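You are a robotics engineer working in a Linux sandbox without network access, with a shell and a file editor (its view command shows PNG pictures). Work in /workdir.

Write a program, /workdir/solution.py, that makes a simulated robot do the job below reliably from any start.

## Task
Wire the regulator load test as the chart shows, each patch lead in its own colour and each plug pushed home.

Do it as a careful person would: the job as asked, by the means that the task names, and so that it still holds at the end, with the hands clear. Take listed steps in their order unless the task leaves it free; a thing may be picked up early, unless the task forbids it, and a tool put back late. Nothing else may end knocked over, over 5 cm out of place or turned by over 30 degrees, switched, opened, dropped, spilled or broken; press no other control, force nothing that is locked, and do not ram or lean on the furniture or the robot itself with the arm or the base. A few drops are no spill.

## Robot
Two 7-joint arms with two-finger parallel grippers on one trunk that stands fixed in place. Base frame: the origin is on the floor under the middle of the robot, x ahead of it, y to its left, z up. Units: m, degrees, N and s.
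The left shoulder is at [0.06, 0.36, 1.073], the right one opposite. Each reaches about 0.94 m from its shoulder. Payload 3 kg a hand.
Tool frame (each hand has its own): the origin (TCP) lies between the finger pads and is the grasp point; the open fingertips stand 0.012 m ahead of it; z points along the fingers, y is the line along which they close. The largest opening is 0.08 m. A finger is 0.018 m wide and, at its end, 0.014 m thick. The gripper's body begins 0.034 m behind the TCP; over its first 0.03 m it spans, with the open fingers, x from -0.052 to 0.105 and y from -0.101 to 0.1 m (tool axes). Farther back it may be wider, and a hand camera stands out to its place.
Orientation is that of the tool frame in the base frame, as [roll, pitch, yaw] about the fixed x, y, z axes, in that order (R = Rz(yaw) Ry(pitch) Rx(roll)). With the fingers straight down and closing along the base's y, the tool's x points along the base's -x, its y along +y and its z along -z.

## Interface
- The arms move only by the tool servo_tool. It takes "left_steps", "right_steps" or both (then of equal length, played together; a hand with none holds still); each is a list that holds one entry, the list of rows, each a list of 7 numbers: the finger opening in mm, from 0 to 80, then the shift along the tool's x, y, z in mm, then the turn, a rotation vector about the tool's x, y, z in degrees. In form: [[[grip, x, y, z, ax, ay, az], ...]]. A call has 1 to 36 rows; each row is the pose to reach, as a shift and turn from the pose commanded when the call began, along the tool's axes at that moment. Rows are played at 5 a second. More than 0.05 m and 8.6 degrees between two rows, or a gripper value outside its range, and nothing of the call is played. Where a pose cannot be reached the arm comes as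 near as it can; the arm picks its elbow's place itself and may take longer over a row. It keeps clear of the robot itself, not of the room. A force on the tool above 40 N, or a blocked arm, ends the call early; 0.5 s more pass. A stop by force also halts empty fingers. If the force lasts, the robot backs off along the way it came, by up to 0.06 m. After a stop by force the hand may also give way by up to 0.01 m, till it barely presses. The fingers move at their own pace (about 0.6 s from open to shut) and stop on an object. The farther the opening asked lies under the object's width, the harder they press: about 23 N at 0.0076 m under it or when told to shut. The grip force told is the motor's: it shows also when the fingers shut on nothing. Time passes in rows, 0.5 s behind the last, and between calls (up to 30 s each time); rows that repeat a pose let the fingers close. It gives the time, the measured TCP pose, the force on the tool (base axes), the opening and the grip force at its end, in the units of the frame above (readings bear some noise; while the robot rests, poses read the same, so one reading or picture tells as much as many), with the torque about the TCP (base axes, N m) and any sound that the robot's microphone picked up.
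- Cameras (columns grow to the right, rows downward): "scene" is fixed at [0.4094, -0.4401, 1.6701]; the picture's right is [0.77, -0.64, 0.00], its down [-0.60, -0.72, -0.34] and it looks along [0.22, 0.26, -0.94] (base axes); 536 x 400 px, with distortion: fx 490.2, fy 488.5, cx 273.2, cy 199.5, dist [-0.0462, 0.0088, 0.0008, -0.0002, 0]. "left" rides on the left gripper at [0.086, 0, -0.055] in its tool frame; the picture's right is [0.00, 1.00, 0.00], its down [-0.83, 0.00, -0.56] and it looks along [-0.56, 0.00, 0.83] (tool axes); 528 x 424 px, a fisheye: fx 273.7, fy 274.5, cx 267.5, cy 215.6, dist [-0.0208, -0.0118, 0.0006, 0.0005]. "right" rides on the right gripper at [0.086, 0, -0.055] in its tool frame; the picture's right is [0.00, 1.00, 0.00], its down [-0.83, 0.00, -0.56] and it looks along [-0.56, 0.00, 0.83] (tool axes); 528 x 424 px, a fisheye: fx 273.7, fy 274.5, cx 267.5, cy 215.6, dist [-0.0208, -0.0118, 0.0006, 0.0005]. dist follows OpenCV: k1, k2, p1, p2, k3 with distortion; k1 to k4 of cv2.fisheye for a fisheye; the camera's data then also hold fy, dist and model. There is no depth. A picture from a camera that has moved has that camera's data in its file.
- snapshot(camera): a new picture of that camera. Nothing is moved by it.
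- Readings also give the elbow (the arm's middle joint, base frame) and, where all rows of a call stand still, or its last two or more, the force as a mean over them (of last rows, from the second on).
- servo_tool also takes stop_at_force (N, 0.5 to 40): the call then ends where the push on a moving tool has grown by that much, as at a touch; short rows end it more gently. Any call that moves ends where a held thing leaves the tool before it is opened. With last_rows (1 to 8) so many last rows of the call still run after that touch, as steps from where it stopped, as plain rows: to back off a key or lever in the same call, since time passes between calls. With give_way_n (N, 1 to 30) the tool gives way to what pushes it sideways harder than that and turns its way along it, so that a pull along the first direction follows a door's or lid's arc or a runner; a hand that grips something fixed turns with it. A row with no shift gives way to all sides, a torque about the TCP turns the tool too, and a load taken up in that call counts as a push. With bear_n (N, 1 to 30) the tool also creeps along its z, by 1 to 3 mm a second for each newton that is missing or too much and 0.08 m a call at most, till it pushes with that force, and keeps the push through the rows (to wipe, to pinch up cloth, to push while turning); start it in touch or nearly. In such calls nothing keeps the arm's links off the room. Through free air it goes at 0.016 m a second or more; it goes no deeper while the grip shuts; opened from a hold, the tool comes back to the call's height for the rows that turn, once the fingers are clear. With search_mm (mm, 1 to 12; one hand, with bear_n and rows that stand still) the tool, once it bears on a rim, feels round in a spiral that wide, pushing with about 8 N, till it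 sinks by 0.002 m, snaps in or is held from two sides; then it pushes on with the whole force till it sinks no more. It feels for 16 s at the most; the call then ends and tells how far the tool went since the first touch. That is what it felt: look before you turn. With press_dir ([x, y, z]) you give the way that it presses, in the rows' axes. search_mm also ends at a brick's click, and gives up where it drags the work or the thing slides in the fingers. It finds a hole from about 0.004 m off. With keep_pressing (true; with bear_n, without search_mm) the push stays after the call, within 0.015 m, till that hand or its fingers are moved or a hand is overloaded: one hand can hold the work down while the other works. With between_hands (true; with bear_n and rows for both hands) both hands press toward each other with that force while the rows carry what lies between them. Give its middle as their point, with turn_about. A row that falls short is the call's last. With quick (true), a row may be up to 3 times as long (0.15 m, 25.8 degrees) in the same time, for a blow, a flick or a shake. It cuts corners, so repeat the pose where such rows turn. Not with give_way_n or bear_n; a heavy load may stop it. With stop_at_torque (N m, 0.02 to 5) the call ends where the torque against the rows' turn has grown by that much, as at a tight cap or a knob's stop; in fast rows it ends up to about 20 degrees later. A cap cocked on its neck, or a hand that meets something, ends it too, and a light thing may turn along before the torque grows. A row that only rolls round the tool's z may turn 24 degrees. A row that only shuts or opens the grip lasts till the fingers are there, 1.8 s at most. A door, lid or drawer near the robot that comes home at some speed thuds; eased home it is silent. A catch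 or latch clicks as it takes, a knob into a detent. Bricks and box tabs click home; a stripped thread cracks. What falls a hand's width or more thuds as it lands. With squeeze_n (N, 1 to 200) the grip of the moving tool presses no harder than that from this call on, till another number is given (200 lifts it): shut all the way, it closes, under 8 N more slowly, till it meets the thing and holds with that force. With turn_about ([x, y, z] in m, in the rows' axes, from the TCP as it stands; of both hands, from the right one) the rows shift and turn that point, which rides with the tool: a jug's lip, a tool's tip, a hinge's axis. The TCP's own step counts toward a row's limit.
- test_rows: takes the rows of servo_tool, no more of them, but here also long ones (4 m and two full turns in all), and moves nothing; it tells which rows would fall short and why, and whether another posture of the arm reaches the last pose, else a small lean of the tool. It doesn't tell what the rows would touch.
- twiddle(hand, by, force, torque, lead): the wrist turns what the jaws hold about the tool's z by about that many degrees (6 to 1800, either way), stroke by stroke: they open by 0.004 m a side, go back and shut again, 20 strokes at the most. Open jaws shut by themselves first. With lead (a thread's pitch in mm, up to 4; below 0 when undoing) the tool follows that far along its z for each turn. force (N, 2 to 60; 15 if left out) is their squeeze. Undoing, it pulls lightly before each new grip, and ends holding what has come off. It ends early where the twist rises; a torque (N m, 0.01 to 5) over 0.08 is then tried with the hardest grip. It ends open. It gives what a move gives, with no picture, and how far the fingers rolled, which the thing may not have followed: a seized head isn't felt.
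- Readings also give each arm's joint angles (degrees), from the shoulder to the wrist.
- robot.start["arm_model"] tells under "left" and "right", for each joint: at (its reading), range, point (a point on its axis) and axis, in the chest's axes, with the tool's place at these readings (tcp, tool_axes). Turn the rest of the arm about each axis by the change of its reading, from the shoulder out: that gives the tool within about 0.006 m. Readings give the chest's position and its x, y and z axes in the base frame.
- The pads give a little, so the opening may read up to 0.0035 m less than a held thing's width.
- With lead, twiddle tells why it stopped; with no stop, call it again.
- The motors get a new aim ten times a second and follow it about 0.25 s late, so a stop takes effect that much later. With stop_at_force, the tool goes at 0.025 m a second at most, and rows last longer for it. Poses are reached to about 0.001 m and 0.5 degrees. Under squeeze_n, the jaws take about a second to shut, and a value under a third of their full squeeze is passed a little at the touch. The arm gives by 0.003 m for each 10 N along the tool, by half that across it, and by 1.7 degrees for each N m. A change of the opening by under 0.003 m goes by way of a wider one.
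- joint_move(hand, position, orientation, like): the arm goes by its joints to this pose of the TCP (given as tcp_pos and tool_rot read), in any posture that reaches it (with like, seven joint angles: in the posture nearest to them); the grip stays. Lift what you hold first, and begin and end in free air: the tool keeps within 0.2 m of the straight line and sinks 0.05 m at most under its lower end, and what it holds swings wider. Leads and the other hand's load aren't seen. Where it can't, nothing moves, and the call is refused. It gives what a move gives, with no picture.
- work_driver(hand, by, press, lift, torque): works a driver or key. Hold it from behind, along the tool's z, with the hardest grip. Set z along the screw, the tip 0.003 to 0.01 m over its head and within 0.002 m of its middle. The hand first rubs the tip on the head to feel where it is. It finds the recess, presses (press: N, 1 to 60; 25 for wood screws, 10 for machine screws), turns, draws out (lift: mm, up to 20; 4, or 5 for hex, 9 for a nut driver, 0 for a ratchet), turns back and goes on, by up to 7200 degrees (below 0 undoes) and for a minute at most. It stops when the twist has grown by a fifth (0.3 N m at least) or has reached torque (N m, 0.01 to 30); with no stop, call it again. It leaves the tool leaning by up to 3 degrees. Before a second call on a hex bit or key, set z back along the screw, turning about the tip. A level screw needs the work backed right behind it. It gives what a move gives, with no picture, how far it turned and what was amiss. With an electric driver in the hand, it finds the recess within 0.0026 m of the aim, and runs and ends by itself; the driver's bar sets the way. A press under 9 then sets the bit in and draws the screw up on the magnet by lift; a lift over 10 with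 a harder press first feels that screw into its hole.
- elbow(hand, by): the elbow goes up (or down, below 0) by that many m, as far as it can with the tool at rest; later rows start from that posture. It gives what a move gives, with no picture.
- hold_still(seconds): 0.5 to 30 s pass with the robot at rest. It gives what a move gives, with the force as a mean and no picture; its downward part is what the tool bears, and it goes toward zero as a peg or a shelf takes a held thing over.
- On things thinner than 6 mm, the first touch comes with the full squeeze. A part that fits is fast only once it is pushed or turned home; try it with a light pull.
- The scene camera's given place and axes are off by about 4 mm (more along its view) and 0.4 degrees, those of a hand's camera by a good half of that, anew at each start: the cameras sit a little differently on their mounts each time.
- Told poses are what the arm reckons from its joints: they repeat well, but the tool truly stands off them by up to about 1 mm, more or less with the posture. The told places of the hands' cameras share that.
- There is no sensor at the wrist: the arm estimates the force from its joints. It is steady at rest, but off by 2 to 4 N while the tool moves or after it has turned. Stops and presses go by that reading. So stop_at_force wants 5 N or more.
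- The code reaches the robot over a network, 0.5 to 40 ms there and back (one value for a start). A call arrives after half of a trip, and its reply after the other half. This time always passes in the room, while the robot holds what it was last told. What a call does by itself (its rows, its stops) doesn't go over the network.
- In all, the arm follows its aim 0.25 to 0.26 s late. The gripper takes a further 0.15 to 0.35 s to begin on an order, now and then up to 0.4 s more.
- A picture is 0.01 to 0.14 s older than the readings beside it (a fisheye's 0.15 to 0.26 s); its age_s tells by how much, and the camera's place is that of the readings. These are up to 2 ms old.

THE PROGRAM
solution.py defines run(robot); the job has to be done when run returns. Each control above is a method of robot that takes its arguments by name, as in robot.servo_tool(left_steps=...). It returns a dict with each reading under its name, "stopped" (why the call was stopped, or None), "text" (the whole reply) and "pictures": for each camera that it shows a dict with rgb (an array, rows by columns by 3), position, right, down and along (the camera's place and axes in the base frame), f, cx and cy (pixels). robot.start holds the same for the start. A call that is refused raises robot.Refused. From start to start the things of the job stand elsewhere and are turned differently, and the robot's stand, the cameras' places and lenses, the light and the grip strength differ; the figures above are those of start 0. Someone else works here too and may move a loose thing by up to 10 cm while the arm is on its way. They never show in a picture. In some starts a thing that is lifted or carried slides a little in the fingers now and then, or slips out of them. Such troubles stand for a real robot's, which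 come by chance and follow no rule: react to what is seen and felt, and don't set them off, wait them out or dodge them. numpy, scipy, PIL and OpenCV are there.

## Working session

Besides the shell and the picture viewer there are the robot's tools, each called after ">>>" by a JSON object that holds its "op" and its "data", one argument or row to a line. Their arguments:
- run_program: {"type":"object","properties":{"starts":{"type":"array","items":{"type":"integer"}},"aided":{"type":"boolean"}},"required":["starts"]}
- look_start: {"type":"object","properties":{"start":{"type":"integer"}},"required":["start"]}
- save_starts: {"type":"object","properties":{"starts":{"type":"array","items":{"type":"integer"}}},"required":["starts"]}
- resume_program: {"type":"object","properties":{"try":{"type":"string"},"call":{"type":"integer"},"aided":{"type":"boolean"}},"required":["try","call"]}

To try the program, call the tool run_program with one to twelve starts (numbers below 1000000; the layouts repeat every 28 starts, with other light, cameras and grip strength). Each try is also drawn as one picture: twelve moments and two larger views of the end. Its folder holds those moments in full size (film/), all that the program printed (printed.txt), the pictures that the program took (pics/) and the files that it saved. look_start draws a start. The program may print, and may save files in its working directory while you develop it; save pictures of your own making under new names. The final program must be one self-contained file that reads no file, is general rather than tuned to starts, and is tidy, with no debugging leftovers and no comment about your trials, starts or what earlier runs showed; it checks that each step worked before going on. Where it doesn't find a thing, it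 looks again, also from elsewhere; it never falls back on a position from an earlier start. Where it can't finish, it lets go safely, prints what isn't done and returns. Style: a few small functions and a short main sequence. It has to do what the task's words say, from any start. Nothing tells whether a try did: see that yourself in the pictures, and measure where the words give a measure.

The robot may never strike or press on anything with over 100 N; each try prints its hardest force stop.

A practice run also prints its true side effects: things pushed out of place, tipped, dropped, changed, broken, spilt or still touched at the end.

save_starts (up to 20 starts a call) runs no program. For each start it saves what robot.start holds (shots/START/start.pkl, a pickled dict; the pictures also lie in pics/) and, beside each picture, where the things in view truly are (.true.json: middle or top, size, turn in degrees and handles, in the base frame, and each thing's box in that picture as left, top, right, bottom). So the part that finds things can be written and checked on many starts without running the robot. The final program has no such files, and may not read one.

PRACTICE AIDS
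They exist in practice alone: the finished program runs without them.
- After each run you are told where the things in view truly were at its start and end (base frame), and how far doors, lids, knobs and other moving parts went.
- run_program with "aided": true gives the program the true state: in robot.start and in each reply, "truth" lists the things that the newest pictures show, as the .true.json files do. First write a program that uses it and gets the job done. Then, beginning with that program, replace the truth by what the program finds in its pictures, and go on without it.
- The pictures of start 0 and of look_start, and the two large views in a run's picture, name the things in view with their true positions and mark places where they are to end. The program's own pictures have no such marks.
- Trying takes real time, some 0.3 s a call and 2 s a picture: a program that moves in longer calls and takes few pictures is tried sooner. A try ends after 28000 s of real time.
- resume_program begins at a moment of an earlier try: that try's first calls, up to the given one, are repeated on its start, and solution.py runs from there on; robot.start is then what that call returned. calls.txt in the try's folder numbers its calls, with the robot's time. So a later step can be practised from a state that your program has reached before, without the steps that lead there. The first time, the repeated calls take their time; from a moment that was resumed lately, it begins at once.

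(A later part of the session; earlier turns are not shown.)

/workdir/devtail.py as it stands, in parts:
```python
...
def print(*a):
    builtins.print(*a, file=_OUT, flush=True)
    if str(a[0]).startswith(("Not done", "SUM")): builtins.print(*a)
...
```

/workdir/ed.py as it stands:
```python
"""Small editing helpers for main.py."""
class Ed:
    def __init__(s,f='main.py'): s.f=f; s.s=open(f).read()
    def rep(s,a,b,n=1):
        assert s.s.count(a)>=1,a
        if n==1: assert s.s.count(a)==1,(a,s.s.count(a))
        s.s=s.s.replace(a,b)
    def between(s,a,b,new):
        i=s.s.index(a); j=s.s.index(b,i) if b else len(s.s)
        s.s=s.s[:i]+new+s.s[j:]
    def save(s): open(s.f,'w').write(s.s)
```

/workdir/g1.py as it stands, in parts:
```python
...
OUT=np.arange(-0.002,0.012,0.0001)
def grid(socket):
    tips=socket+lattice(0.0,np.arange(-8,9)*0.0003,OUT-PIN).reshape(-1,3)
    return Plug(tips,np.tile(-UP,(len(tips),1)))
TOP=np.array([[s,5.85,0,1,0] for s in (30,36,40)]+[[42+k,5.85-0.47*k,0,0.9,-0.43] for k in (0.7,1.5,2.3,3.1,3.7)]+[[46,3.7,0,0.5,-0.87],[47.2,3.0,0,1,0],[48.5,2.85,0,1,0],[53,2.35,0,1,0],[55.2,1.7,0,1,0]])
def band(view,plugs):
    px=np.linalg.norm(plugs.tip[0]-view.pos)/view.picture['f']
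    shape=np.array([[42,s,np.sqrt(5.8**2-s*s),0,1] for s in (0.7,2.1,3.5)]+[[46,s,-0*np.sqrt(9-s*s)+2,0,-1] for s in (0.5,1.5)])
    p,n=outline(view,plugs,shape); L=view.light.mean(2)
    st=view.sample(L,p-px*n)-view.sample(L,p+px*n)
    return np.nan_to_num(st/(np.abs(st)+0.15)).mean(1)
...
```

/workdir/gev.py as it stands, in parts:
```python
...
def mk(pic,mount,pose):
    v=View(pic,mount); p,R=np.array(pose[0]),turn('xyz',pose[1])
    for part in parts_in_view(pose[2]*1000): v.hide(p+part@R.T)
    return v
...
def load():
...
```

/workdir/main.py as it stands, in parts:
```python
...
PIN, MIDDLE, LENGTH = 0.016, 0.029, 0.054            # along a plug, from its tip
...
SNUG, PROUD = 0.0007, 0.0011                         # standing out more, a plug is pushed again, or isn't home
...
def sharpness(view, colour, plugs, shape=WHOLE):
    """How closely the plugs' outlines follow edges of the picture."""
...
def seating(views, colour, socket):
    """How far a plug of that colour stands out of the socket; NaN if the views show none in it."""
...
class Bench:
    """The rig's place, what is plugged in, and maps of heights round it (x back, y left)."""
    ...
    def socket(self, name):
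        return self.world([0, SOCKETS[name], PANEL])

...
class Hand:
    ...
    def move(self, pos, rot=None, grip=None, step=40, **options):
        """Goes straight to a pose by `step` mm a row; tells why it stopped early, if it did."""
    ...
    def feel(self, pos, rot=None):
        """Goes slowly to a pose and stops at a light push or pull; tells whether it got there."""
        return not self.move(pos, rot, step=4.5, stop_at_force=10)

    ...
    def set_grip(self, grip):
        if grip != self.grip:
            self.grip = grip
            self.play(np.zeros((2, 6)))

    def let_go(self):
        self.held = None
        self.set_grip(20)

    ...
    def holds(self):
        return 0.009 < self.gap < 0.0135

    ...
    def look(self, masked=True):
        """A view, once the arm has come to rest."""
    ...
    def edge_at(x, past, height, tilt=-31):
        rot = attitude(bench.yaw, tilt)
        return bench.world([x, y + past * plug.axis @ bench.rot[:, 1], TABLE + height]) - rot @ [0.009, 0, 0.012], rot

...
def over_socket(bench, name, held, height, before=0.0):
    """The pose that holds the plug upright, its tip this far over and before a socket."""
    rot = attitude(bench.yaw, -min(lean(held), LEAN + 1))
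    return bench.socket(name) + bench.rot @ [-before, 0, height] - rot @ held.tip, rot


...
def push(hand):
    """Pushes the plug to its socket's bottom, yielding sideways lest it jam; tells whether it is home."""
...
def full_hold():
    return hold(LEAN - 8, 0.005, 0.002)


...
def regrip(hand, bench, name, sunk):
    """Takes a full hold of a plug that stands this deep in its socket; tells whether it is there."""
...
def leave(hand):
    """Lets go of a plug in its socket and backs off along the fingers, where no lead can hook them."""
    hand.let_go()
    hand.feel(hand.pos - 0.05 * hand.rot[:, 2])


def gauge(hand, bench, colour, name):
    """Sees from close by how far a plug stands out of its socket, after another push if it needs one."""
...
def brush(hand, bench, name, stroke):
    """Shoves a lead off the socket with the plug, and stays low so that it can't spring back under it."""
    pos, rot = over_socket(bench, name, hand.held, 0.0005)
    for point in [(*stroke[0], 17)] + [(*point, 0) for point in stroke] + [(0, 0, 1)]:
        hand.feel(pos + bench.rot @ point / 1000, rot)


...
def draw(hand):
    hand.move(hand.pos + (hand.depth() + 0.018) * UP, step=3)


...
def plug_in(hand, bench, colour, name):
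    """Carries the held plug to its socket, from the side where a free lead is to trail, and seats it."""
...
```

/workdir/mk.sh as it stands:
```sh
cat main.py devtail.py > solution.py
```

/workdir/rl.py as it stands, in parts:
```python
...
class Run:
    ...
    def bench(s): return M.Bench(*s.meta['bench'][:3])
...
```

```bash
cd /workdir && cat > g5.py <<'E'
from g1 import *
K=pickle.load(open('gcur.pkl','rb'))
def margin(sc): return round(float(sc.max()-sc[OUT<0.00065].max()),2),round(float(sc.max()),2)
R=[]
for (a,c,n,z,V,s),x in zip(C,K[0]):
    x=x.astype(float); sc=(x[:2,0]+0.3*x[:2,1]).max(1).mean(0); R.append((z,sc,a))
for o in pickle.load(open('gdata2.pkl','rb')):
    v=mk(o['pic'],o['mount'],(o['pos'],o['rot'],o['gap'])); P=grid(Bench(*o['bench']).socket(o['name']))
    R.append((o['z'],(sharpness(v,o['colour'],P,TOP)+0.3*band(v,P)).reshape(-1,len(OUT)).max(0),o['tag']))
for lab,f in (('home',lambda z:z<0.8005),('proud',lambda z:z>0.8005)):
    print(lab,sorted(margin(sc) for z,sc,a in R if z and f(z) and OUT[sc.argmax()]>0.00115 and a!='51.1009:66')[:14])
E
python3 g5.py
```

```text
home [(0.04, 0.49), (0.05, 0.84), (0.05, 0.85), (0.06, 0.84), (0.07, 0.55), (0.08, 0.53), (0.08, 0.81), (0.14, 0.76)]
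proud [(0.05, 0.91), (0.06, 0.91), (0.17, 0.77), (0.18, 0.89), (0.19, 0.89), (0.2, 0.93), (0.21, 0.89), (0.22, 0.89), (0.24, 0.82), (0.24, 0.85), (0.25, 0.65), (0.28, 0.87), (0.28, 0.88), (0.29, 0.8)]
```

```bash
cd /workdir && python3 - <<'E'
from ed import Ed
e=Ed()
e.rep('''def seating(views, colour, socket):
    """How far a plug of that colour stands out of the socket; NaN if the views show none in it."""
''','''def seating(views, colour, socket, clarity=0.48):
    """How far a plug of that colour stands out of the socket; NaN if the views show none that clearly."""
''')
e.rep("if scores.max() > 0.48 else np.nan","if scores.max() > clarity else np.nan")
e.rep("hand.move(*edge_at(*stop), step=2.5, stop_at_force=10)","hand.move(*edge_at(*stop), step=1, stop_at_force=10)")
e.between("def regrip(","def leave(",'''def regrip(hand, bench, name, sunk):
    """Takes a full hold of a plug that stands this deep in its socket; tells whether it could."""
    hand.let_go()
    for _ in range(2):
        for _ in range(2):
            hand.feel(*over_socket(bench, name, full_hold(), -sunk))
        hand.tare, hand.held = hand.force, full_hold()
        hand.set_grip(0)
        if hand.holds():
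            return True
        hand.let_go()
    return False


''')
e.between("def gauge(","def brush(",'''def gauge(hand, bench, colour, name):
    """Notes how far a plug stands out of its socket, after another push if in doubt; NaN if it isn't there."""
    out = seating([hand.look()], colour, bench.socket(name))
    if not out <= SNUG and regrip(hand, bench, name, PIN - np.nan_to_num(out)):
        hand.heard = ""
        push(hand)
        leave(hand)
        out = seating([hand.look()], colour, bench.socket(name), clarity=0.6)
        out = out if "pop" in hand.heard else np.nan_to_num(out)
    bench.proud[name] = out > PROUD
    bench.plugged = bench.plugged - {name} if np.isnan(out) else bench.plugged | {name}
    return out


''')
e.rep('''def seat(hand, bench, colour, name):
''','''def unplug(hand, bench, name, out):
    """Draws a plug that stands this far out of its socket; tells whether it could."""
    if not regrip(hand, bench, name, PIN - out):
        return False
    bench.plugged.remove(name)
    draw(hand)
    return True


def seat(hand, bench, colour, name):
''')
e.rep('''            if not (bench.proud[name] and retries < 4 and regrip(hand, bench, name, PIN - out)):
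                bench.plugged.add(name)
                return
        draw(hand)
''','''            if not (out > PROUD and retries < 4 and unplug(hand, bench, name, out)):
                return
        else:
            draw(hand)
''')
e.rep('''    if not out <= PROUD:
        bench.plugged.remove(name)
        if regrip(hand, bench, name, PIN - np.nan_to_num(out)):
            draw(hand)
            seat(hand, bench, colour, name)
''','''    if out > PROUD and unplug(hand, bench, name, out):
        seat(hand, bench, colour, name)
''')
e.rep('''        bench.plugged.remove(name)
        if regrip(hand, bench, name, PIN):
            draw(hand)
            plug_in(hand, bench, colour, other)
''','''        out = gauge(hand, bench, colour, name)
        if name in bench.plugged and unplug(hand, bench, name, out):
            plug_in(hand, bench, colour, other)
''')
e.save()
E
cp main.py main_v12.py; sh mk.sh; python3 -c "import main"
```

```text
(no output)
```

>>> {"op": "run_program", "data": {
  "starts": [1012,1013,1014,1015,1016,1017,1020,1021,1022,1023,1024,1025],
  "aided": false
}}

```text
start 1012: the program ran to its end; ended at 1127 s after 766 calls; force stops 0; side effects: none; picture: runs/053_start1012/film.png
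truly, at the start (base frame, m): yellow patch lead middle [0.669, 0.024, 0.753]; yellow patch plug middle [0.58, 0.063, 0.756], turned -102.0 degrees; yellow patch plug middle [0.572, 0.02, 0.756], turned -100.0 degrees; green patch lead middle [0.63, -0.034, 0.753]; green patch plug middle [0.533, -0.029, 0.756], turned -79.0 degrees; green patch plug middle [0.541, -0.072, 0.756], turned -79.0 degrees; black patch lead middle [0.721, -0.18, 0.759]; black patch plug middle [0.652, -0.185, 0.756], turned -74.0 degrees; black patch plug middle [0.665, -0.227, 0.756], turned -74.0 degrees; red patch lead middle [0.62, -0.194, 0.753]; red patch plug middle [0.524, -0.209, 0.756], turned -68.0 degrees; red patch plug middle [0.541, -0.25, 0.756], turned -68.0 degrees; blue patch lead middle [0.775, -0.463, 0.753]; blue patch plug middle [0.681, -0.439, 0.756], turned -91.0 degrees; blue patch plug middle [0.68, -0.483, 0.756], turned -91.0 degrees; logic analyser middle [0.64, 0.23, 0.758], turned 7.0 degrees
truly, at the end (base frame, m): yellow patch lead middle [0.772, -0.087, 0.833]; yellow patch plug middle [0.764, -0.01, 0.799], turned -135.0 degrees; yellow patch plug middle [0.764, -0.171, 0.799], turned -88.0 degrees; green patch lead middle [0.816, -0.326, 0.847]; green patch plug middle [0.764, -0.291, 0.799], turned -90.0 degrees; green patch plug middle [0.764, -0.35, 0.799], turned -66.0 degrees; black patch lead middle [0.774, -0.145, 0.811]; black patch plug middle [0.764, -0.112, 0.799], turned -90.0 degrees; black patch plug middle [0.764, -0.211, 0.799], turned 90.0 degrees; red patch lead middle [0.813, -0.025, 0.841]; red patch plug middle [0.764, 0.03, 0.799], turned -136.0 degrees; red patch plug middle [0.764, -0.072, 0.799], turned -90.0 degrees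; blue patch lead middle [0.809, -0.316, 0.851]; blue patch plug middle [0.764, -0.251, 0.799], turned -90.0 degrees; blue patch plug middle [0.764, -0.39, 0.799], turned -1.0 degrees; brown kit box inner wall middle [0.537, 0.43, 0.751], turned to 0.0 degrees (shut 90.0, open 0.0)
truly, parts that move: brown kit box inner wall turns from 90 (shut) to 0 (open) degrees: 0 at the start, 0 to 0 on the way, 0 at the end
SUM z [] 0
SUM cpu 83 calls 766 pics 80 bla+ bla+ red+ red+ yel+ yel+ gre+ gre+ blu+ blu+

start 1013: the program ran to its end; ended at 1525 s after 990 calls; force stops 0; side effects: none; picture: runs/053_start1013/film.png
truly, at the start (base frame, m): yellow patch lead middle [0.614, 0.003, 0.756]; yellow patch plug middle [0.573, 0.022, 0.756], turned -96.0 degrees; yellow patch plug middle [0.568, -0.022, 0.756], turned -96.0 degrees; green patch lead middle [0.618, -0.113, 0.757]; green patch plug middle [0.573, -0.109, 0.756], turned -82.0 degrees; green patch plug middle [0.58, -0.153, 0.756], turned -82.0 degrees; black patch lead middle [0.558, -0.249, 0.754]; black patch plug middle [0.475, -0.196, 0.756], turned -110.0 degrees; black patch plug middle [0.463, -0.238, 0.756], turned -109.0 degrees; red patch lead middle [0.564, -0.299, 0.754]; red patch plug middle [0.474, -0.295, 0.756], turned -78.0 degrees; red patch plug middle [0.466, -0.324, 0.756], turned -84.0 degrees; blue patch lead middle [0.555, -0.51, 0.753]; blue patch plug middle [0.492, -0.435, 0.756], turned -127.0 degrees; blue patch plug middle [0.466, -0.471, 0.756], turned -127.0 degrees; logic analyser middle [0.54, 0.18, 0.758], turned 7.0 degrees
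truly, at the end (base frame, m): yellow patch lead middle [0.674, -0.159, 0.842]; yellow patch plug middle [0.664, -0.06, 0.799], turned -90.0 degrees; yellow patch plug middle [0.664, -0.221, 0.799], turned -89.0 degrees; green patch lead middle [0.673, -0.369, 0.836]; green patch plug middle [0.664, -0.341, 0.799], turned -89.0 degrees; green patch plug middle [0.664, -0.4, 0.799], turned 46.0 degrees; black patch lead middle [0.714, -0.206, 0.843]; black patch plug middle [0.664, -0.162, 0.799], turned -135.0 degrees; black patch plug middle [0.664, -0.261, 0.799], turned -91.0 degrees; red patch lead middle [0.707, -0.071, 0.863]; red patch plug middle [0.664, -0.02, 0.799], turned 90.0 degrees; red patch plug middle [0.664, -0.122, 0.799], turned -44.0 degrees; blue patch lead middle [0.685, -0.377, 0.853]; blue patch plug middle [0.664, -0.301, 0.799], turned -90.0 degrees; blue patch plug middle [0.664, -0.44, 0.799], turned -1.0 degrees; brown kit box left front ear middle [0.481, 0.491, 0.751], turned to -0.0 degrees (shut 90.0, open 0.0)
truly, parts that move: brown kit box left front ear turns from 90 (shut) to 0 (open) degrees: -0 at the start, -0 to -0 on the way, -0 at the end
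SUM z [] 0
SUM cpu 116 calls 990 pics 111 bla+ bla+ red- red- red- red- red- red- red- yel+ yel+ gre+ gre- gre+ blu- blu+ blu+ red+ red+

start 1014: the program ran to its end; ended at 847 s after 532 calls; force stops 0; side effects: lt yellow lead is still touched; picture: runs/053_start1014/film.png
truly, at the start (base frame, m): yellow patch lead middle [0.626, 0.058, 0.753]; yellow patch plug middle [0.533, 0.03, 0.756], turned -60.0 degrees; yellow patch plug middle [0.554, -0.008, 0.756], turned -60.0 degrees; green patch lead middle [0.526, -0.071, 0.753]; green patch plug middle [0.429, -0.061, 0.756], turned -83.0 degrees; green patch plug middle [0.434, -0.104, 0.756], turned -83.0 degrees; black patch lead middle [0.607, -0.233, 0.753]; black patch plug middle [0.537, -0.219, 0.756], turned -89.0 degrees; black patch plug middle [0.537, -0.263, 0.756], turned -89.0 degrees; red patch lead middle [0.583, -0.329, 0.753]; red patch plug middle [0.491, -0.311, 0.756], turned -86.0 degrees; red patch plug middle [0.494, -0.355, 0.756], turned -86.0 degrees; blue patch lead middle [0.604, -0.506, 0.753]; blue patch plug middle [0.52, -0.458, 0.756], turned -107.0 degrees; blue patch plug middle [0.507, -0.5, 0.756], turned -107.0 degrees; logic analyser middle [0.54, 0.18, 0.758], turned 7.0 degrees
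truly, at the end (base frame, m): yellow patch lead middle [0.667, -0.139, 0.825]; yellow patch plug middle [0.664, -0.06, 0.799], turned -90.0 degrees; yellow patch plug middle [0.622, -0.223, 0.772], turned -6.0 degrees; green patch lead middle [0.525, -0.078, 0.753]; green patch plug middle [0.429, -0.061, 0.756], turned -86.0 degrees; green patch plug middle [0.43, -0.102, 0.756], turned -87.0 degrees; black patch lead middle [0.702, -0.218, 0.839]; black patch plug middle [0.664, -0.261, 0.799], turned 137.0 degrees; black patch plug middle [0.664, -0.162, 0.799], turned -90.0 degrees; red patch lead middle [0.675, -0.09, 0.817]; red patch plug middle [0.664, -0.02, 0.799], turned -180.0 degrees; red patch plug middle [0.664, -0.122, 0.799], turned -91.0 degrees; blue patch lead middle [0.604, -0.506, 0.753]; blue patch plug middle [0.52, -0.458, 0.756], turned -107.0 degrees; blue patch plug middle [0.507, -0.5, 0.756], turned -107.0 degrees; wiring chart middle [0.893, -0.267, 0.883], turned -93.0 degrees
truly, parts that move: brown kit box left front ear turns from 90 (shut) to 0 (open) degrees: -0 at the start, -0 to -0 on the way, -0 at the end
SUM crash Traceback (most recent call last):
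  File "solution.py", line 1392, in run
    try: _run(_P)
         ~~~~^^^^
  File "solution.py", line 1323, in run
    wire(hand, bench)
    ~~~~^^^^^^^^^^^^^
  File "solution.py", line 1303, in wire
    attempt(start_over if tries[colour] == 6 else advance, hand, bench, colour)
    ~~~~~~~^^^^^^^^^^^^^^^^^^^^^^^^^^^^^^^^^^^^^^^^^^^^^^^^^^^^^^^^^^^^^^^^^^^^
  File "solution.py", line 1291, in attempt
    step(hand, bench, colour, *details)
    ~~~~^^^^^^^^^^^^^^^^^^^^^^^^^^^^^^^
  File "solution.py", line 1265, in advance
    return pick(hand, bench, colour, plug, grasp) and plug_in(hand, bench, colour, name)
                                                      ~~~~~~~^^^^^^^^^^^^^^^^^^^^^^^^^^^
  File "solution.py", line 1234, in plug_in
    seat(hand, bench, colour, name)
    ~~~~^^^^^^^^^^^^^^^^^^^^^^^^^^^
  File "solution.py", line 1213, in seat
    draw(hand)
    ~~~~^^^^^^
  File "solution.py", line 1186, in draw
    hand.move(hand.pos + (hand.depth() + 0.018) * UP, step=3)
                          ~~~~~~~~~~^^
  File "solution.py", line 693, in depth
    return PANEL - (self.pos + self.rot @ self.held.tip)[2]
                                          ^^^^^^^^^^^^^
AttributeError: 'NoneType' object has no attribute 'tip'

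SUM z [] 0
SUM cpu 181 calls 532 pics 69 bla+ bla- bla- bla+ red+ red+ yel+

start 1015: the program ran to its end; ended at 1040 s after 689 calls; force stops 0; side effects: none; picture: runs/053_start1015/film.png
truly, at the start (base frame, m): yellow patch lead middle [0.579, -0.007, 0.753]; yellow patch plug middle [0.482, -0.007, 0.756], turned -77.0 degrees; yellow patch plug middle [0.492, -0.05, 0.756], turned -77.0 degrees; green patch lead middle [0.653, -0.144, 0.754]; green patch plug middle [0.588, -0.115, 0.756], turned -108.0 degrees; green patch plug middle [0.574, -0.156, 0.756], turned -108.0 degrees; black patch lead middle [0.635, -0.236, 0.753]; black patch plug middle [0.547, -0.207, 0.756], turned -90.0 degrees; black patch plug middle [0.547, -0.251, 0.756], turned -90.0 degrees; red patch lead middle [0.597, -0.34, 0.753]; red patch plug middle [0.507, -0.302, 0.756], turned -100.0 degrees; red patch plug middle [0.5, -0.346, 0.756], turned -100.0 degrees; blue patch lead middle [0.696, -0.543, 0.753]; blue patch plug middle [0.635, -0.467, 0.756], turned -128.0 degrees; blue patch plug middle [0.608, -0.501, 0.756], turned -128.0 degrees; fuse pack middle [0.71, 0.175, 0.758], turned -4.0 degrees
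truly, at the end (base frame, m): yellow patch lead middle [0.706, -0.162, 0.826]; yellow patch plug middle [0.714, -0.06, 0.799], turned 90.0 degrees; yellow patch plug middle [0.714, -0.221, 0.799], turned -90.0 degrees; green patch lead middle [0.746, -0.352, 0.856]; green patch plug middle [0.714, -0.341, 0.799], turned -90.0 degrees; green patch plug middle [0.714, -0.4, 0.799], turned -89.0 degrees; black patch lead middle [0.759, -0.214, 0.826]; black patch plug middle [0.714, -0.162, 0.799], turned -135.0 degrees; black patch plug middle [0.714, -0.261, 0.799], turned -90.0 degrees; red patch lead middle [0.711, -0.099, 0.813]; red patch plug middle [0.714, -0.02, 0.799], turned 90.0 degrees; red patch plug middle [0.714, -0.122, 0.799], turned -91.0 degrees; blue patch lead middle [0.714, -0.36, 0.822]; blue patch plug middle [0.714, -0.301, 0.799], turned -40.0 degrees; blue patch plug middle [0.714, -0.44, 0.799], turned 46.0 degrees; brown kit box left front ear middle [0.531, 0.491, 0.751], turned to -0.0 degrees (shut 90.0, open 0.0)
truly, parts that move: brown kit box left front ear turns from 90 (shut) to 0 (open) degrees: -0 at the start, -0 to -0 on the way, -0 at the end
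SUM z [] 0
SUM cpu 94 calls 689 pics 80 bla+ bla+ red+ red+ yel+ yel+ gre+ gre+ blu- blu+ blu+

start 1016: the program ran to its end; ended at 1022 s after 676 calls; force stops 0; side effects: none; picture: runs/053_start1016/film.png
truly, at the start (base frame, m): yellow patch lead middle [0.743, 0.104, 0.753]; yellow patch plug middle [0.651, 0.134, 0.756], turned -96.0 degrees; yellow patch plug middle [0.646, 0.09, 0.756], turned -96.0 degrees; green patch lead middle [0.662, -0.123, 0.753]; green patch plug middle [0.592, -0.058, 0.756], turned -124.0 degrees; green patch plug middle [0.567, -0.095, 0.756], turned -124.0 degrees; black patch lead middle [0.684, -0.19, 0.753]; black patch plug middle [0.611, -0.138, 0.756], turned -94.0 degrees; black patch plug middle [0.608, -0.182, 0.756], turned -94.0 degrees; red patch lead middle [0.643, -0.208, 0.756]; red patch plug middle [0.545, -0.23, 0.756], turned -56.0 degrees; red patch plug middle [0.57, -0.266, 0.756], turned -56.0 degrees; blue patch lead middle [0.626, -0.453, 0.753]; blue patch plug middle [0.547, -0.397, 0.756], turned -112.0 degrees; blue patch plug middle [0.53, -0.438, 0.756], turned -112.0 degrees; logic analyser middle [0.64, 0.23, 0.758], turned 7.0 degrees
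truly, at the end (base frame, m): yellow patch lead middle [0.769, -0.105, 0.841]; yellow patch plug middle [0.764, -0.01, 0.799], turned -135.0 degrees; yellow patch plug middle [0.764, -0.171, 0.799], turned -91.0 degrees; green patch lead middle [0.807, -0.306, 0.832]; green patch plug middle [0.764, -0.291, 0.799], turned -89.0 degrees; green patch plug middle [0.764, -0.35, 0.799], turned 46.0 degrees; black patch lead middle [0.798, -0.18, 0.854]; black patch plug middle [0.764, -0.112, 0.799], turned -90.0 degrees; black patch plug middle [0.764, -0.211, 0.799], turned -90.0 degrees; red patch lead middle [0.808, -0.018, 0.824]; red patch plug middle [0.764, 0.03, 0.799], turned -136.0 degrees; red patch plug middle [0.764, -0.072, 0.799], turned -90.0 degrees; blue patch lead middle [0.81, -0.316, 0.85]; blue patch plug middle [0.764, -0.251, 0.799], turned -90.0 degrees; blue patch plug middle [0.764, -0.39, 0.799], turned -45.0 degrees; brown kit box inner wall middle [0.537, 0.43, 0.751], turned to 0.0 degrees (shut 90.0, open 0.0)
truly, parts that move: brown kit box inner wall turns from 90 (shut) to 0 (open) degrees: 0 at the start, 0 to 0 on the way, 0 at the end
SUM z [] 0
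SUM cpu 85 calls 676 pics 76 bla+ bla+ red+ red+ yel+ yel+ gre+ gre+ blu+ blu+

start 1017: the program ran to its end; ended at 1082 s after 713 calls; force stops 0; side effects: none; picture: runs/053_start1017/film.png
truly, at the start (base frame, m): yellow patch lead middle [0.702, 0.121, 0.753]; yellow patch plug middle [0.61, 0.087, 0.756], turned -57.0 degrees; yellow patch plug middle [0.635, 0.051, 0.756], turned -57.0 degrees; green patch lead middle [0.704, -0.079, 0.753]; green patch plug middle [0.635, -0.039, 0.756], turned -99.0 degrees; green patch plug middle [0.628, -0.082, 0.756], turned -99.0 degrees; black patch lead middle [0.673, -0.175, 0.753]; black patch plug middle [0.586, -0.131, 0.756], turned -104.0 degrees; black patch plug middle [0.575, -0.174, 0.756], turned -104.0 degrees; red patch lead middle [0.668, -0.257, 0.753]; red patch plug middle [0.571, -0.249, 0.756], turned -81.0 degrees; red patch plug middle [0.577, -0.293, 0.756], turned -81.0 degrees; blue patch lead middle [0.714, -0.382, 0.754]; blue patch plug middle [0.654, -0.402, 0.756], turned -68.0 degrees; blue patch plug middle [0.671, -0.442, 0.756], turned -68.0 degrees; logic analyser middle [0.64, 0.23, 0.758], turned 7.0 degrees
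truly, at the end (base frame, m): yellow patch lead middle [0.758, -0.114, 0.826]; yellow patch plug middle [0.764, -0.01, 0.799], turned 90.0 degrees; yellow patch plug middle [0.764, -0.171, 0.799], turned -89.0 degrees; green patch lead middle [0.79, -0.299, 0.854]; green patch plug middle [0.764, -0.35, 0.799], turned 90.0 degrees; green patch plug middle [0.764, -0.291, 0.799], turned 136.0 degrees; black patch lead middle [0.815, -0.16, 0.849]; black patch plug middle [0.764, -0.112, 0.799], turned -135.0 degrees; black patch plug middle [0.764, -0.211, 0.799], turned -89.0 degrees; red patch lead middle [0.813, -0.024, 0.839]; red patch plug middle [0.764, 0.03, 0.799], turned -179.0 degrees; red patch plug middle [0.764, -0.072, 0.799], turned -90.0 degrees; blue patch lead middle [0.761, -0.3, 0.823]; blue patch plug middle [0.764, -0.251, 0.799], turned -90.0 degrees; blue patch plug middle [0.764, -0.39, 0.799], turned 91.0 degrees; brown kit box inner wall middle [0.537, 0.43, 0.751], turned to 0.0 degrees (shut 90.0, open 0.0)
truly, parts that move: brown kit box inner wall turns from 90 (shut) to 0 (open) degrees: 0 at the start, 0 to 0 on the way, 0 at the end
SUM z [] 0
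SUM cpu 89 calls 713 pics 80 bla+ bla+ red+ red+ yel+ yel+ gre- gre+ gre+ blu+ blu+

start 1020: the program ran to its end; ended at 993 s after 632 calls; force stops 0; side effects: none; picture: runs/053_start1020/film.png
truly, at the start (base frame, m): yellow patch lead middle [0.608, -0.115, 0.754]; yellow patch plug middle [0.537, -0.041, 0.756], turned -126.0 degrees; yellow patch plug middle [0.529, -0.072, 0.756], turned -135.0 degrees; green patch lead middle [0.586, -0.135, 0.755]; green patch plug middle [0.497, -0.115, 0.757], turned 72.0 degrees; green patch plug middle [0.496, -0.163, 0.756], turned 114.0 degrees; black patch lead middle [0.583, -0.253, 0.753]; black patch plug middle [0.486, -0.254, 0.756], turned -76.0 degrees; black patch plug middle [0.496, -0.297, 0.756], turned -76.0 degrees; red patch lead middle [0.6, -0.368, 0.753]; red patch plug middle [0.508, -0.336, 0.756], turned -96.0 degrees; red patch plug middle [0.504, -0.38, 0.756], turned -96.0 degrees; blue patch lead middle [0.664, -0.442, 0.755]; blue patch plug middle [0.613, -0.466, 0.756], turned -62.0 degrees; blue patch plug middle [0.633, -0.505, 0.756], turned -62.0 degrees; logic analyser middle [0.59, 0.13, 0.758], turned 7.0 degrees
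truly, at the end (base frame, m): yellow patch lead middle [0.752, -0.193, 0.862]; yellow patch plug middle [0.714, -0.11, 0.799], turned -135.0 degrees; yellow patch plug middle [0.714, -0.271, 0.799], turned -91.0 degrees; green patch lead middle [0.718, -0.397, 0.821]; green patch plug middle [0.714, -0.391, 0.799], turned -90.0 degrees; green patch plug middle [0.714, -0.45, 0.799], turned 90.0 degrees; black patch lead middle [0.765, -0.262, 0.846]; black patch plug middle [0.714, -0.212, 0.799], turned -129.0 degrees; black patch plug middle [0.714, -0.311, 0.799], turned -89.0 degrees; red patch lead middle [0.72, -0.146, 0.82]; red patch plug middle [0.714, -0.07, 0.799], turned 90.0 degrees; red patch plug middle [0.714, -0.172, 0.799], turned -88.0 degrees; blue patch lead middle [0.713, -0.413, 0.839]; blue patch plug middle [0.714, -0.351, 0.799], turned -90.0 degrees; blue patch plug middle [0.714, -0.49, 0.799], turned 46.0 degrees; brown kit box left front ear middle [0.531, 0.441, 0.751], turned to -0.0 degrees (shut 90.0, open 0.0)
truly, parts that move: brown kit box left front ear turns from 90 (shut) to 0 (open) degrees: -0 at the start, -0 to -0 on the way, -0 at the end
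SUM z [] 0
SUM cpu 84 calls 632 pics 77 bla+ bla+ red+ red+ yel+ yel+ gre+ gre+ blu+ blu- blu+

start 1021: the program ran to its end; ended at 958 s after 615 calls; force stops 0; side effects: none; picture: runs/053_start1021/film.png
truly, at the start (base frame, m): yellow patch lead middle [0.675, 0.115, 0.753]; yellow patch plug middle [0.582, 0.087, 0.756], turned -60.0 degrees; yellow patch plug middle [0.604, 0.049, 0.756], turned -60.0 degrees; green patch lead middle [0.642, -0.14, 0.753]; green patch plug middle [0.568, -0.076, 0.756], turned -118.0 degrees; green patch plug middle [0.549, -0.115, 0.756], turned -115.0 degrees; black patch lead middle [0.619, -0.204, 0.753]; black patch plug middle [0.529, -0.166, 0.756], turned -101.0 degrees; black patch plug middle [0.523, -0.209, 0.756], turned -100.0 degrees; red patch lead middle [0.702, -0.278, 0.761]; red patch plug middle [0.659, -0.244, 0.756], turned -105.0 degrees; red patch plug middle [0.648, -0.286, 0.756], turned -105.0 degrees; blue patch lead middle [0.706, -0.382, 0.753]; blue patch plug middle [0.648, -0.399, 0.756], turned -99.0 degrees; blue patch plug middle [0.641, -0.443, 0.756], turned -99.0 degrees; logic analyser middle [0.64, 0.23, 0.758], turned 7.0 degrees
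truly, at the end (base frame, m): yellow patch lead middle [0.756, -0.127, 0.834]; yellow patch plug middle [0.764, -0.01, 0.799], turned 89.0 degrees; yellow patch plug middle [0.764, -0.171, 0.799], turned -91.0 degrees; green patch lead middle [0.782, -0.318, 0.811]; green patch plug middle [0.764, -0.291, 0.799], turned -90.0 degrees; green patch plug middle [0.764, -0.35, 0.799], turned 90.0 degrees; black patch lead middle [0.744, -0.167, 0.811]; black patch plug middle [0.764, -0.112, 0.799], turned 90.0 degrees; black patch plug middle [0.764, -0.21, 0.799], turned -91.0 degrees; red patch lead middle [0.768, -0.023, 0.847]; red patch plug middle [0.764, 0.03, 0.799], turned -90.0 degrees; red patch plug middle [0.764, -0.072, 0.799], turned -91.0 degrees; blue patch lead middle [0.76, -0.292, 0.831]; blue patch plug middle [0.764, -0.251, 0.799], turned -90.0 degrees; blue patch plug middle [0.764, -0.39, 0.799], turned -87.0 degrees; brown kit box inner wall middle [0.537, 0.43, 0.751], turned to 0.0 degrees (shut 90.0, open 0.0)
truly, parts that move: brown kit box inner wall turns from 90 (shut) to 0 (open) degrees: 0 at the start, 0 to 0 on the way, 0 at the end
SUM z [] 0
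SUM cpu 81 calls 615 pics 74 bla+ bla+ red+ red+ yel+ yel+ gre+ gre+ blu+ blu+

start 1022: the program ran to its end; ended at 1200 s after 754 calls; force stops 0; side effects: none; picture: runs/053_start1022/film.png
truly, at the start (base frame, m): yellow patch lead middle [0.632, 0.114, 0.753]; yellow patch plug middle [0.545, 0.07, 0.756], turned -50.0 degrees; yellow patch plug middle [0.574, 0.037, 0.756], turned -50.0 degrees; green patch lead middle [0.639, -0.074, 0.753]; green patch plug middle [0.549, -0.045, 0.756], turned -77.0 degrees; green patch plug middle [0.559, -0.088, 0.756], turned -77.0 degrees; black patch lead middle [0.606, -0.216, 0.753]; black patch plug middle [0.53, -0.156, 0.756], turned -115.0 degrees; black patch plug middle [0.511, -0.196, 0.756], turned -115.0 degrees; red patch lead middle [0.595, -0.307, 0.753]; red patch plug middle [0.511, -0.257, 0.756], turned -108.0 degrees; red patch plug middle [0.498, -0.298, 0.756], turned -108.0 degrees; blue patch lead middle [0.695, -0.442, 0.782]; blue patch plug middle [0.641, -0.372, 0.756], turned -119.0 degrees; blue patch plug middle [0.62, -0.41, 0.756], turned -119.0 degrees; logic analyser middle [0.59, 0.23, 0.758], turned 7.0 degrees
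truly, at the end (base frame, m): yellow patch lead middle [0.708, -0.114, 0.826]; yellow patch plug middle [0.714, -0.01, 0.799], turned 89.0 degrees; yellow patch plug middle [0.714, -0.171, 0.799], turned -90.0 degrees; green patch lead middle [0.757, -0.339, 0.855]; green patch plug middle [0.714, -0.291, 0.799], turned -89.0 degrees; green patch plug middle [0.714, -0.35, 0.799], turned -57.0 degrees; black patch lead middle [0.756, -0.157, 0.869]; black patch plug middle [0.714, -0.112, 0.799], turned -90.0 degrees; black patch plug middle [0.714, -0.211, 0.799], turned -89.0 degrees; red patch lead middle [0.712, -0.042, 0.814]; red patch plug middle [0.714, 0.03, 0.799], turned 132.0 degrees; red patch plug middle [0.714, -0.072, 0.799], turned -90.0 degrees; blue patch lead middle [0.712, -0.323, 0.814]; blue patch plug middle [0.714, -0.251, 0.799], turned 91.0 degrees; blue patch plug middle [0.714, -0.39, 0.799], turned -89.0 degrees; brown kit box inner wall middle [0.487, 0.43, 0.751], turned to 0.0 degrees (shut 90.0, open 0.0)
truly, parts that move: brown kit box inner wall turns from 90 (shut) to 0 (open) degrees: 0 at the start, 0 to 0 on the way, 0 at the end
SUM z [] 0
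SUM cpu 96 calls 754 pics 88 bla+ bla+ red+ red- red- red- red+ yel+ yel+ gre+ gre+ blu+ blu- blu+

start 1023: the program ran to its end; ended at 1251 s after 814 calls; force stops 1, the hardest at 40 N; side effects: lt blue lead is still touched; picture: runs/053_start1023/film.png
truly, at the start (base frame, m): yellow patch lead middle [0.702, 0.048, 0.756]; yellow patch plug middle [0.623, 0.1, 0.756], turned -80.0 degrees; yellow patch plug middle [0.63, 0.057, 0.756], turned -80.0 degrees; green patch lead middle [0.69, -0.086, 0.753]; green patch plug middle [0.606, -0.054, 0.756], turned -95.0 degrees; green patch plug middle [0.602, -0.098, 0.756], turned -95.0 degrees; black patch lead middle [0.696, -0.191, 0.753]; black patch plug middle [0.614, -0.187, 0.756], turned -86.0 degrees; black patch plug middle [0.617, -0.231, 0.756], turned -86.0 degrees; red patch lead middle [0.7, -0.291, 0.761]; red patch plug middle [0.659, -0.264, 0.756], turned -96.0 degrees; red patch plug middle [0.654, -0.307, 0.756], turned -96.0 degrees; blue patch lead middle [0.678, -0.372, 0.753]; blue patch plug middle [0.587, -0.405, 0.756], turned -57.0 degrees; blue patch plug middle [0.611, -0.442, 0.756], turned -57.0 degrees; logic analyser middle [0.64, 0.23, 0.758], turned 7.0 degrees
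truly, at the end (base frame, m): yellow patch lead middle [0.754, -0.107, 0.827]; yellow patch plug middle [0.764, -0.01, 0.799], turned 171.0 degrees; yellow patch plug middle [0.764, -0.171, 0.799], turned -91.0 degrees; green patch lead middle [0.77, -0.296, 0.82]; green patch plug middle [0.764, -0.291, 0.799], turned -90.0 degrees; green patch plug middle [0.764, -0.35, 0.799], turned 90.0 degrees; black patch lead middle [0.8, -0.145, 0.864]; black patch plug middle [0.764, -0.112, 0.799], turned -101.0 degrees; black patch plug middle [0.764, -0.211, 0.799], turned -89.0 degrees; red patch lead middle [0.649, -0.349, 0.758]; red patch plug middle [0.611, -0.377, 0.756], turned -23.0 degrees; red patch plug middle [0.629, -0.392, 0.756], turned -46.0 degrees; blue patch lead middle [0.751, -0.296, 0.812]; blue patch plug middle [0.764, -0.251, 0.799], turned -87.0 degrees; blue patch plug middle [0.731, -0.375, 0.794], turned 82.0 degrees; wiring chart middle [1.0, -0.118, 0.883], turned -99.0 degrees
truly, parts that move: brown kit box inner wall turns from 90 (shut) to 0 (open) degrees: 0 at the start, 0 to 0 on the way, 0 at the end
SUM crash Traceback (most recent call last):
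  File "solution.py", line 1392, in run
    try: _run(_P)
         ~~~~^^^^
  File "solution.py", line 1323, in run
    wire(hand, bench)
    ~~~~^^^^^^^^^^^^^
  File "solution.py", line 1303, in wire
    attempt(start_over if tries[colour] == 6 else advance, hand, bench, colour)
    ~~~~~~~^^^^^^^^^^^^^^^^^^^^^^^^^^^^^^^^^^^^^^^^^^^^^^^^^^^^^^^^^^^^^^^^^^^^
  File "solution.py", line 1291, in attempt
    step(hand, bench, colour, *details)
    ~~~~^^^^^^^^^^^^^^^^^^^^^^^^^^^^^^^
  File "solution.py", line 1265, in advance
    return pick(hand, bench, colour, plug, grasp) and plug_in(hand, bench, colour, name)
                                                      ~~~~~~~^^^^^^^^^^^^^^^^^^^^^^^^^^^
  File "solution.py", line 1234, in plug_in
    seat(hand, bench, colour, name)
    ~~~~^^^^^^^^^^^^^^^^^^^^^^^^^^^
  File "solution.py", line 1213, in seat
    draw(hand)
    ~~~~^^^^^^
  File "solution.py", line 1186, in draw
    hand.move(hand.pos + (hand.depth() + 0.018) * UP, step=3)
                          ~~~~~~~~~~^^
  File "solution.py", line 693, in depth
    return PANEL - (self.pos + self.rot @ self.held.tip)[2]
                                          ^^^^^^^^^^^^^
AttributeError: 'NoneType' object has no attribute 'tip'

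SUM z [] 0
SUM cpu 116 calls 814 pics 96 bla+ bla+ red- red- red- red- red- red- red- yel+ yel- yel- yel+ gre+ gre+ blu+ blu- blu-

start 1024: the program ran to its end; ended at 1011 s after 661 calls; force stops 0; side effects: none; picture: runs/053_start1024/film.png
truly, at the start (base frame, m): yellow patch lead middle [0.634, 0.004, 0.753]; yellow patch plug middle [0.537, 0.01, 0.756], turned -81.0 degrees; yellow patch plug middle [0.544, -0.034, 0.756], turned -81.0 degrees; green patch lead middle [0.657, -0.105, 0.753]; green patch plug middle [0.564, -0.074, 0.756], turned -95.0 degrees; green patch plug middle [0.56, -0.118, 0.756], turned -95.0 degrees; black patch lead middle [0.703, -0.161, 0.761]; black patch plug middle [0.651, -0.148, 0.756], turned -85.0 degrees; black patch plug middle [0.655, -0.191, 0.756], turned -85.0 degrees; red patch lead middle [0.621, -0.311, 0.753]; red patch plug middle [0.556, -0.238, 0.756], turned -126.0 degrees; red patch plug middle [0.531, -0.273, 0.756], turned -126.0 degrees; blue patch lead middle [0.677, -0.404, 0.753]; blue patch plug middle [0.583, -0.428, 0.756], turned -63.0 degrees; blue patch plug middle [0.603, -0.467, 0.756], turned -63.0 degrees; logic analyser middle [0.64, 0.23, 0.758], turned 7.0 degrees
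truly, at the end (base frame, m): yellow patch lead middle [0.76, -0.116, 0.83]; yellow patch plug middle [0.764, -0.01, 0.799], turned 89.0 degrees; yellow patch plug middle [0.764, -0.171, 0.799], turned -90.0 degrees; green patch lead middle [0.817, -0.324, 0.843]; green patch plug middle [0.764, -0.291, 0.799], turned -89.0 degrees; green patch plug middle [0.764, -0.35, 0.799], turned -46.0 degrees; black patch lead middle [0.769, -0.156, 0.853]; black patch plug middle [0.764, -0.112, 0.799], turned -134.0 degrees; black patch plug middle [0.764, -0.211, 0.799], turned -91.0 degrees; red patch lead middle [0.763, -0.044, 0.818]; red patch plug middle [0.764, 0.03, 0.799], turned 136.0 degrees; red patch plug middle [0.764, -0.072, 0.799], turned -91.0 degrees; blue patch lead middle [0.81, -0.316, 0.847]; blue patch plug middle [0.764, -0.251, 0.799], turned -90.0 degrees; blue patch plug middle [0.764, -0.39, 0.799], turned 0.0 degrees; brown kit box inner wall middle [0.537, 0.43, 0.751], turned to 0.0 degrees (shut 90.0, open 0.0)
truly, parts that move: brown kit box inner wall turns from 90 (shut) to 0 (open) degrees: 0 at the start, 0 to 0 on the way, 0 at the end
SUM z [] 0
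SUM cpu 92 calls 661 pics 76 bla+ bla- bla+ red+ red+ yel+ yel+ gre+ gre+ blu+ blu+

start 1025: the program ran to its end; ended at 1031 s after 714 calls; force stops 0; side effects: none; picture: runs/053_start1025/film.png
truly, at the start (base frame, m): yellow patch lead middle [0.68, 0.016, 0.753]; yellow patch plug middle [0.621, 0.093, 0.756], turned -130.0 degrees; yellow patch plug middle [0.593, 0.059, 0.756], turned -130.0 degrees; green patch lead middle [0.649, -0.062, 0.753]; green patch plug middle [0.555, -0.038, 0.756], turned -91.0 degrees; green patch plug middle [0.554, -0.082, 0.756], turned -91.0 degrees; black patch lead middle [0.678, -0.172, 0.753]; black patch plug middle [0.582, -0.153, 0.756], turned -80.0 degrees; black patch plug middle [0.59, -0.196, 0.756], turned -80.0 degrees; red patch lead middle [0.723, -0.235, 0.776]; red patch plug middle [0.643, -0.273, 0.756], turned -57.0 degrees; red patch plug middle [0.667, -0.31, 0.756], turned -57.0 degrees; blue patch lead middle [0.652, -0.317, 0.753]; blue patch plug middle [0.562, -0.355, 0.756], turned -54.0 degrees; blue patch plug middle [0.589, -0.391, 0.756], turned -54.0 degrees; logic analyser middle [0.64, 0.23, 0.758], turned 7.0 degrees
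truly, at the end (base frame, m): yellow patch lead middle [0.764, -0.1, 0.82]; yellow patch plug middle [0.764, -0.01, 0.799], turned 179.0 degrees; yellow patch plug middle [0.764, -0.171, 0.799], turned -87.0 degrees; green patch lead middle [0.764, -0.303, 0.824]; green patch plug middle [0.764, -0.291, 0.799], turned -90.0 degrees; green patch plug middle [0.764, -0.35, 0.799], turned 137.0 degrees; black patch lead middle [0.741, -0.15, 0.807]; black patch plug middle [0.764, -0.112, 0.799], turned 180.0 degrees; black patch plug middle [0.764, -0.211, 0.799], turned -96.0 degrees; red patch lead middle [0.81, -0.025, 0.85]; red patch plug middle [0.764, 0.03, 0.799], turned -90.0 degrees; red patch plug middle [0.764, -0.072, 0.799], turned -41.0 degrees; blue patch lead middle [0.772, -0.342, 0.845]; blue patch plug middle [0.764, -0.251, 0.799], turned -90.0 degrees; blue patch plug middle [0.764, -0.39, 0.799], turned -45.0 degrees; brown kit box inner wall middle [0.537, 0.43, 0.751], turned to 0.0 degrees (shut 90.0, open 0.0)
truly, parts that move: brown kit box inner wall turns from 90 (shut) to 0 (open) degrees: 0 at the start, 0 to 0 on the way, 0 at the end
SUM z [] 0
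SUM cpu 85 calls 714 pics 74 bla+ bla+ red+ red+ yel+ yel+ gre+ gre+ blu+ blu+
```

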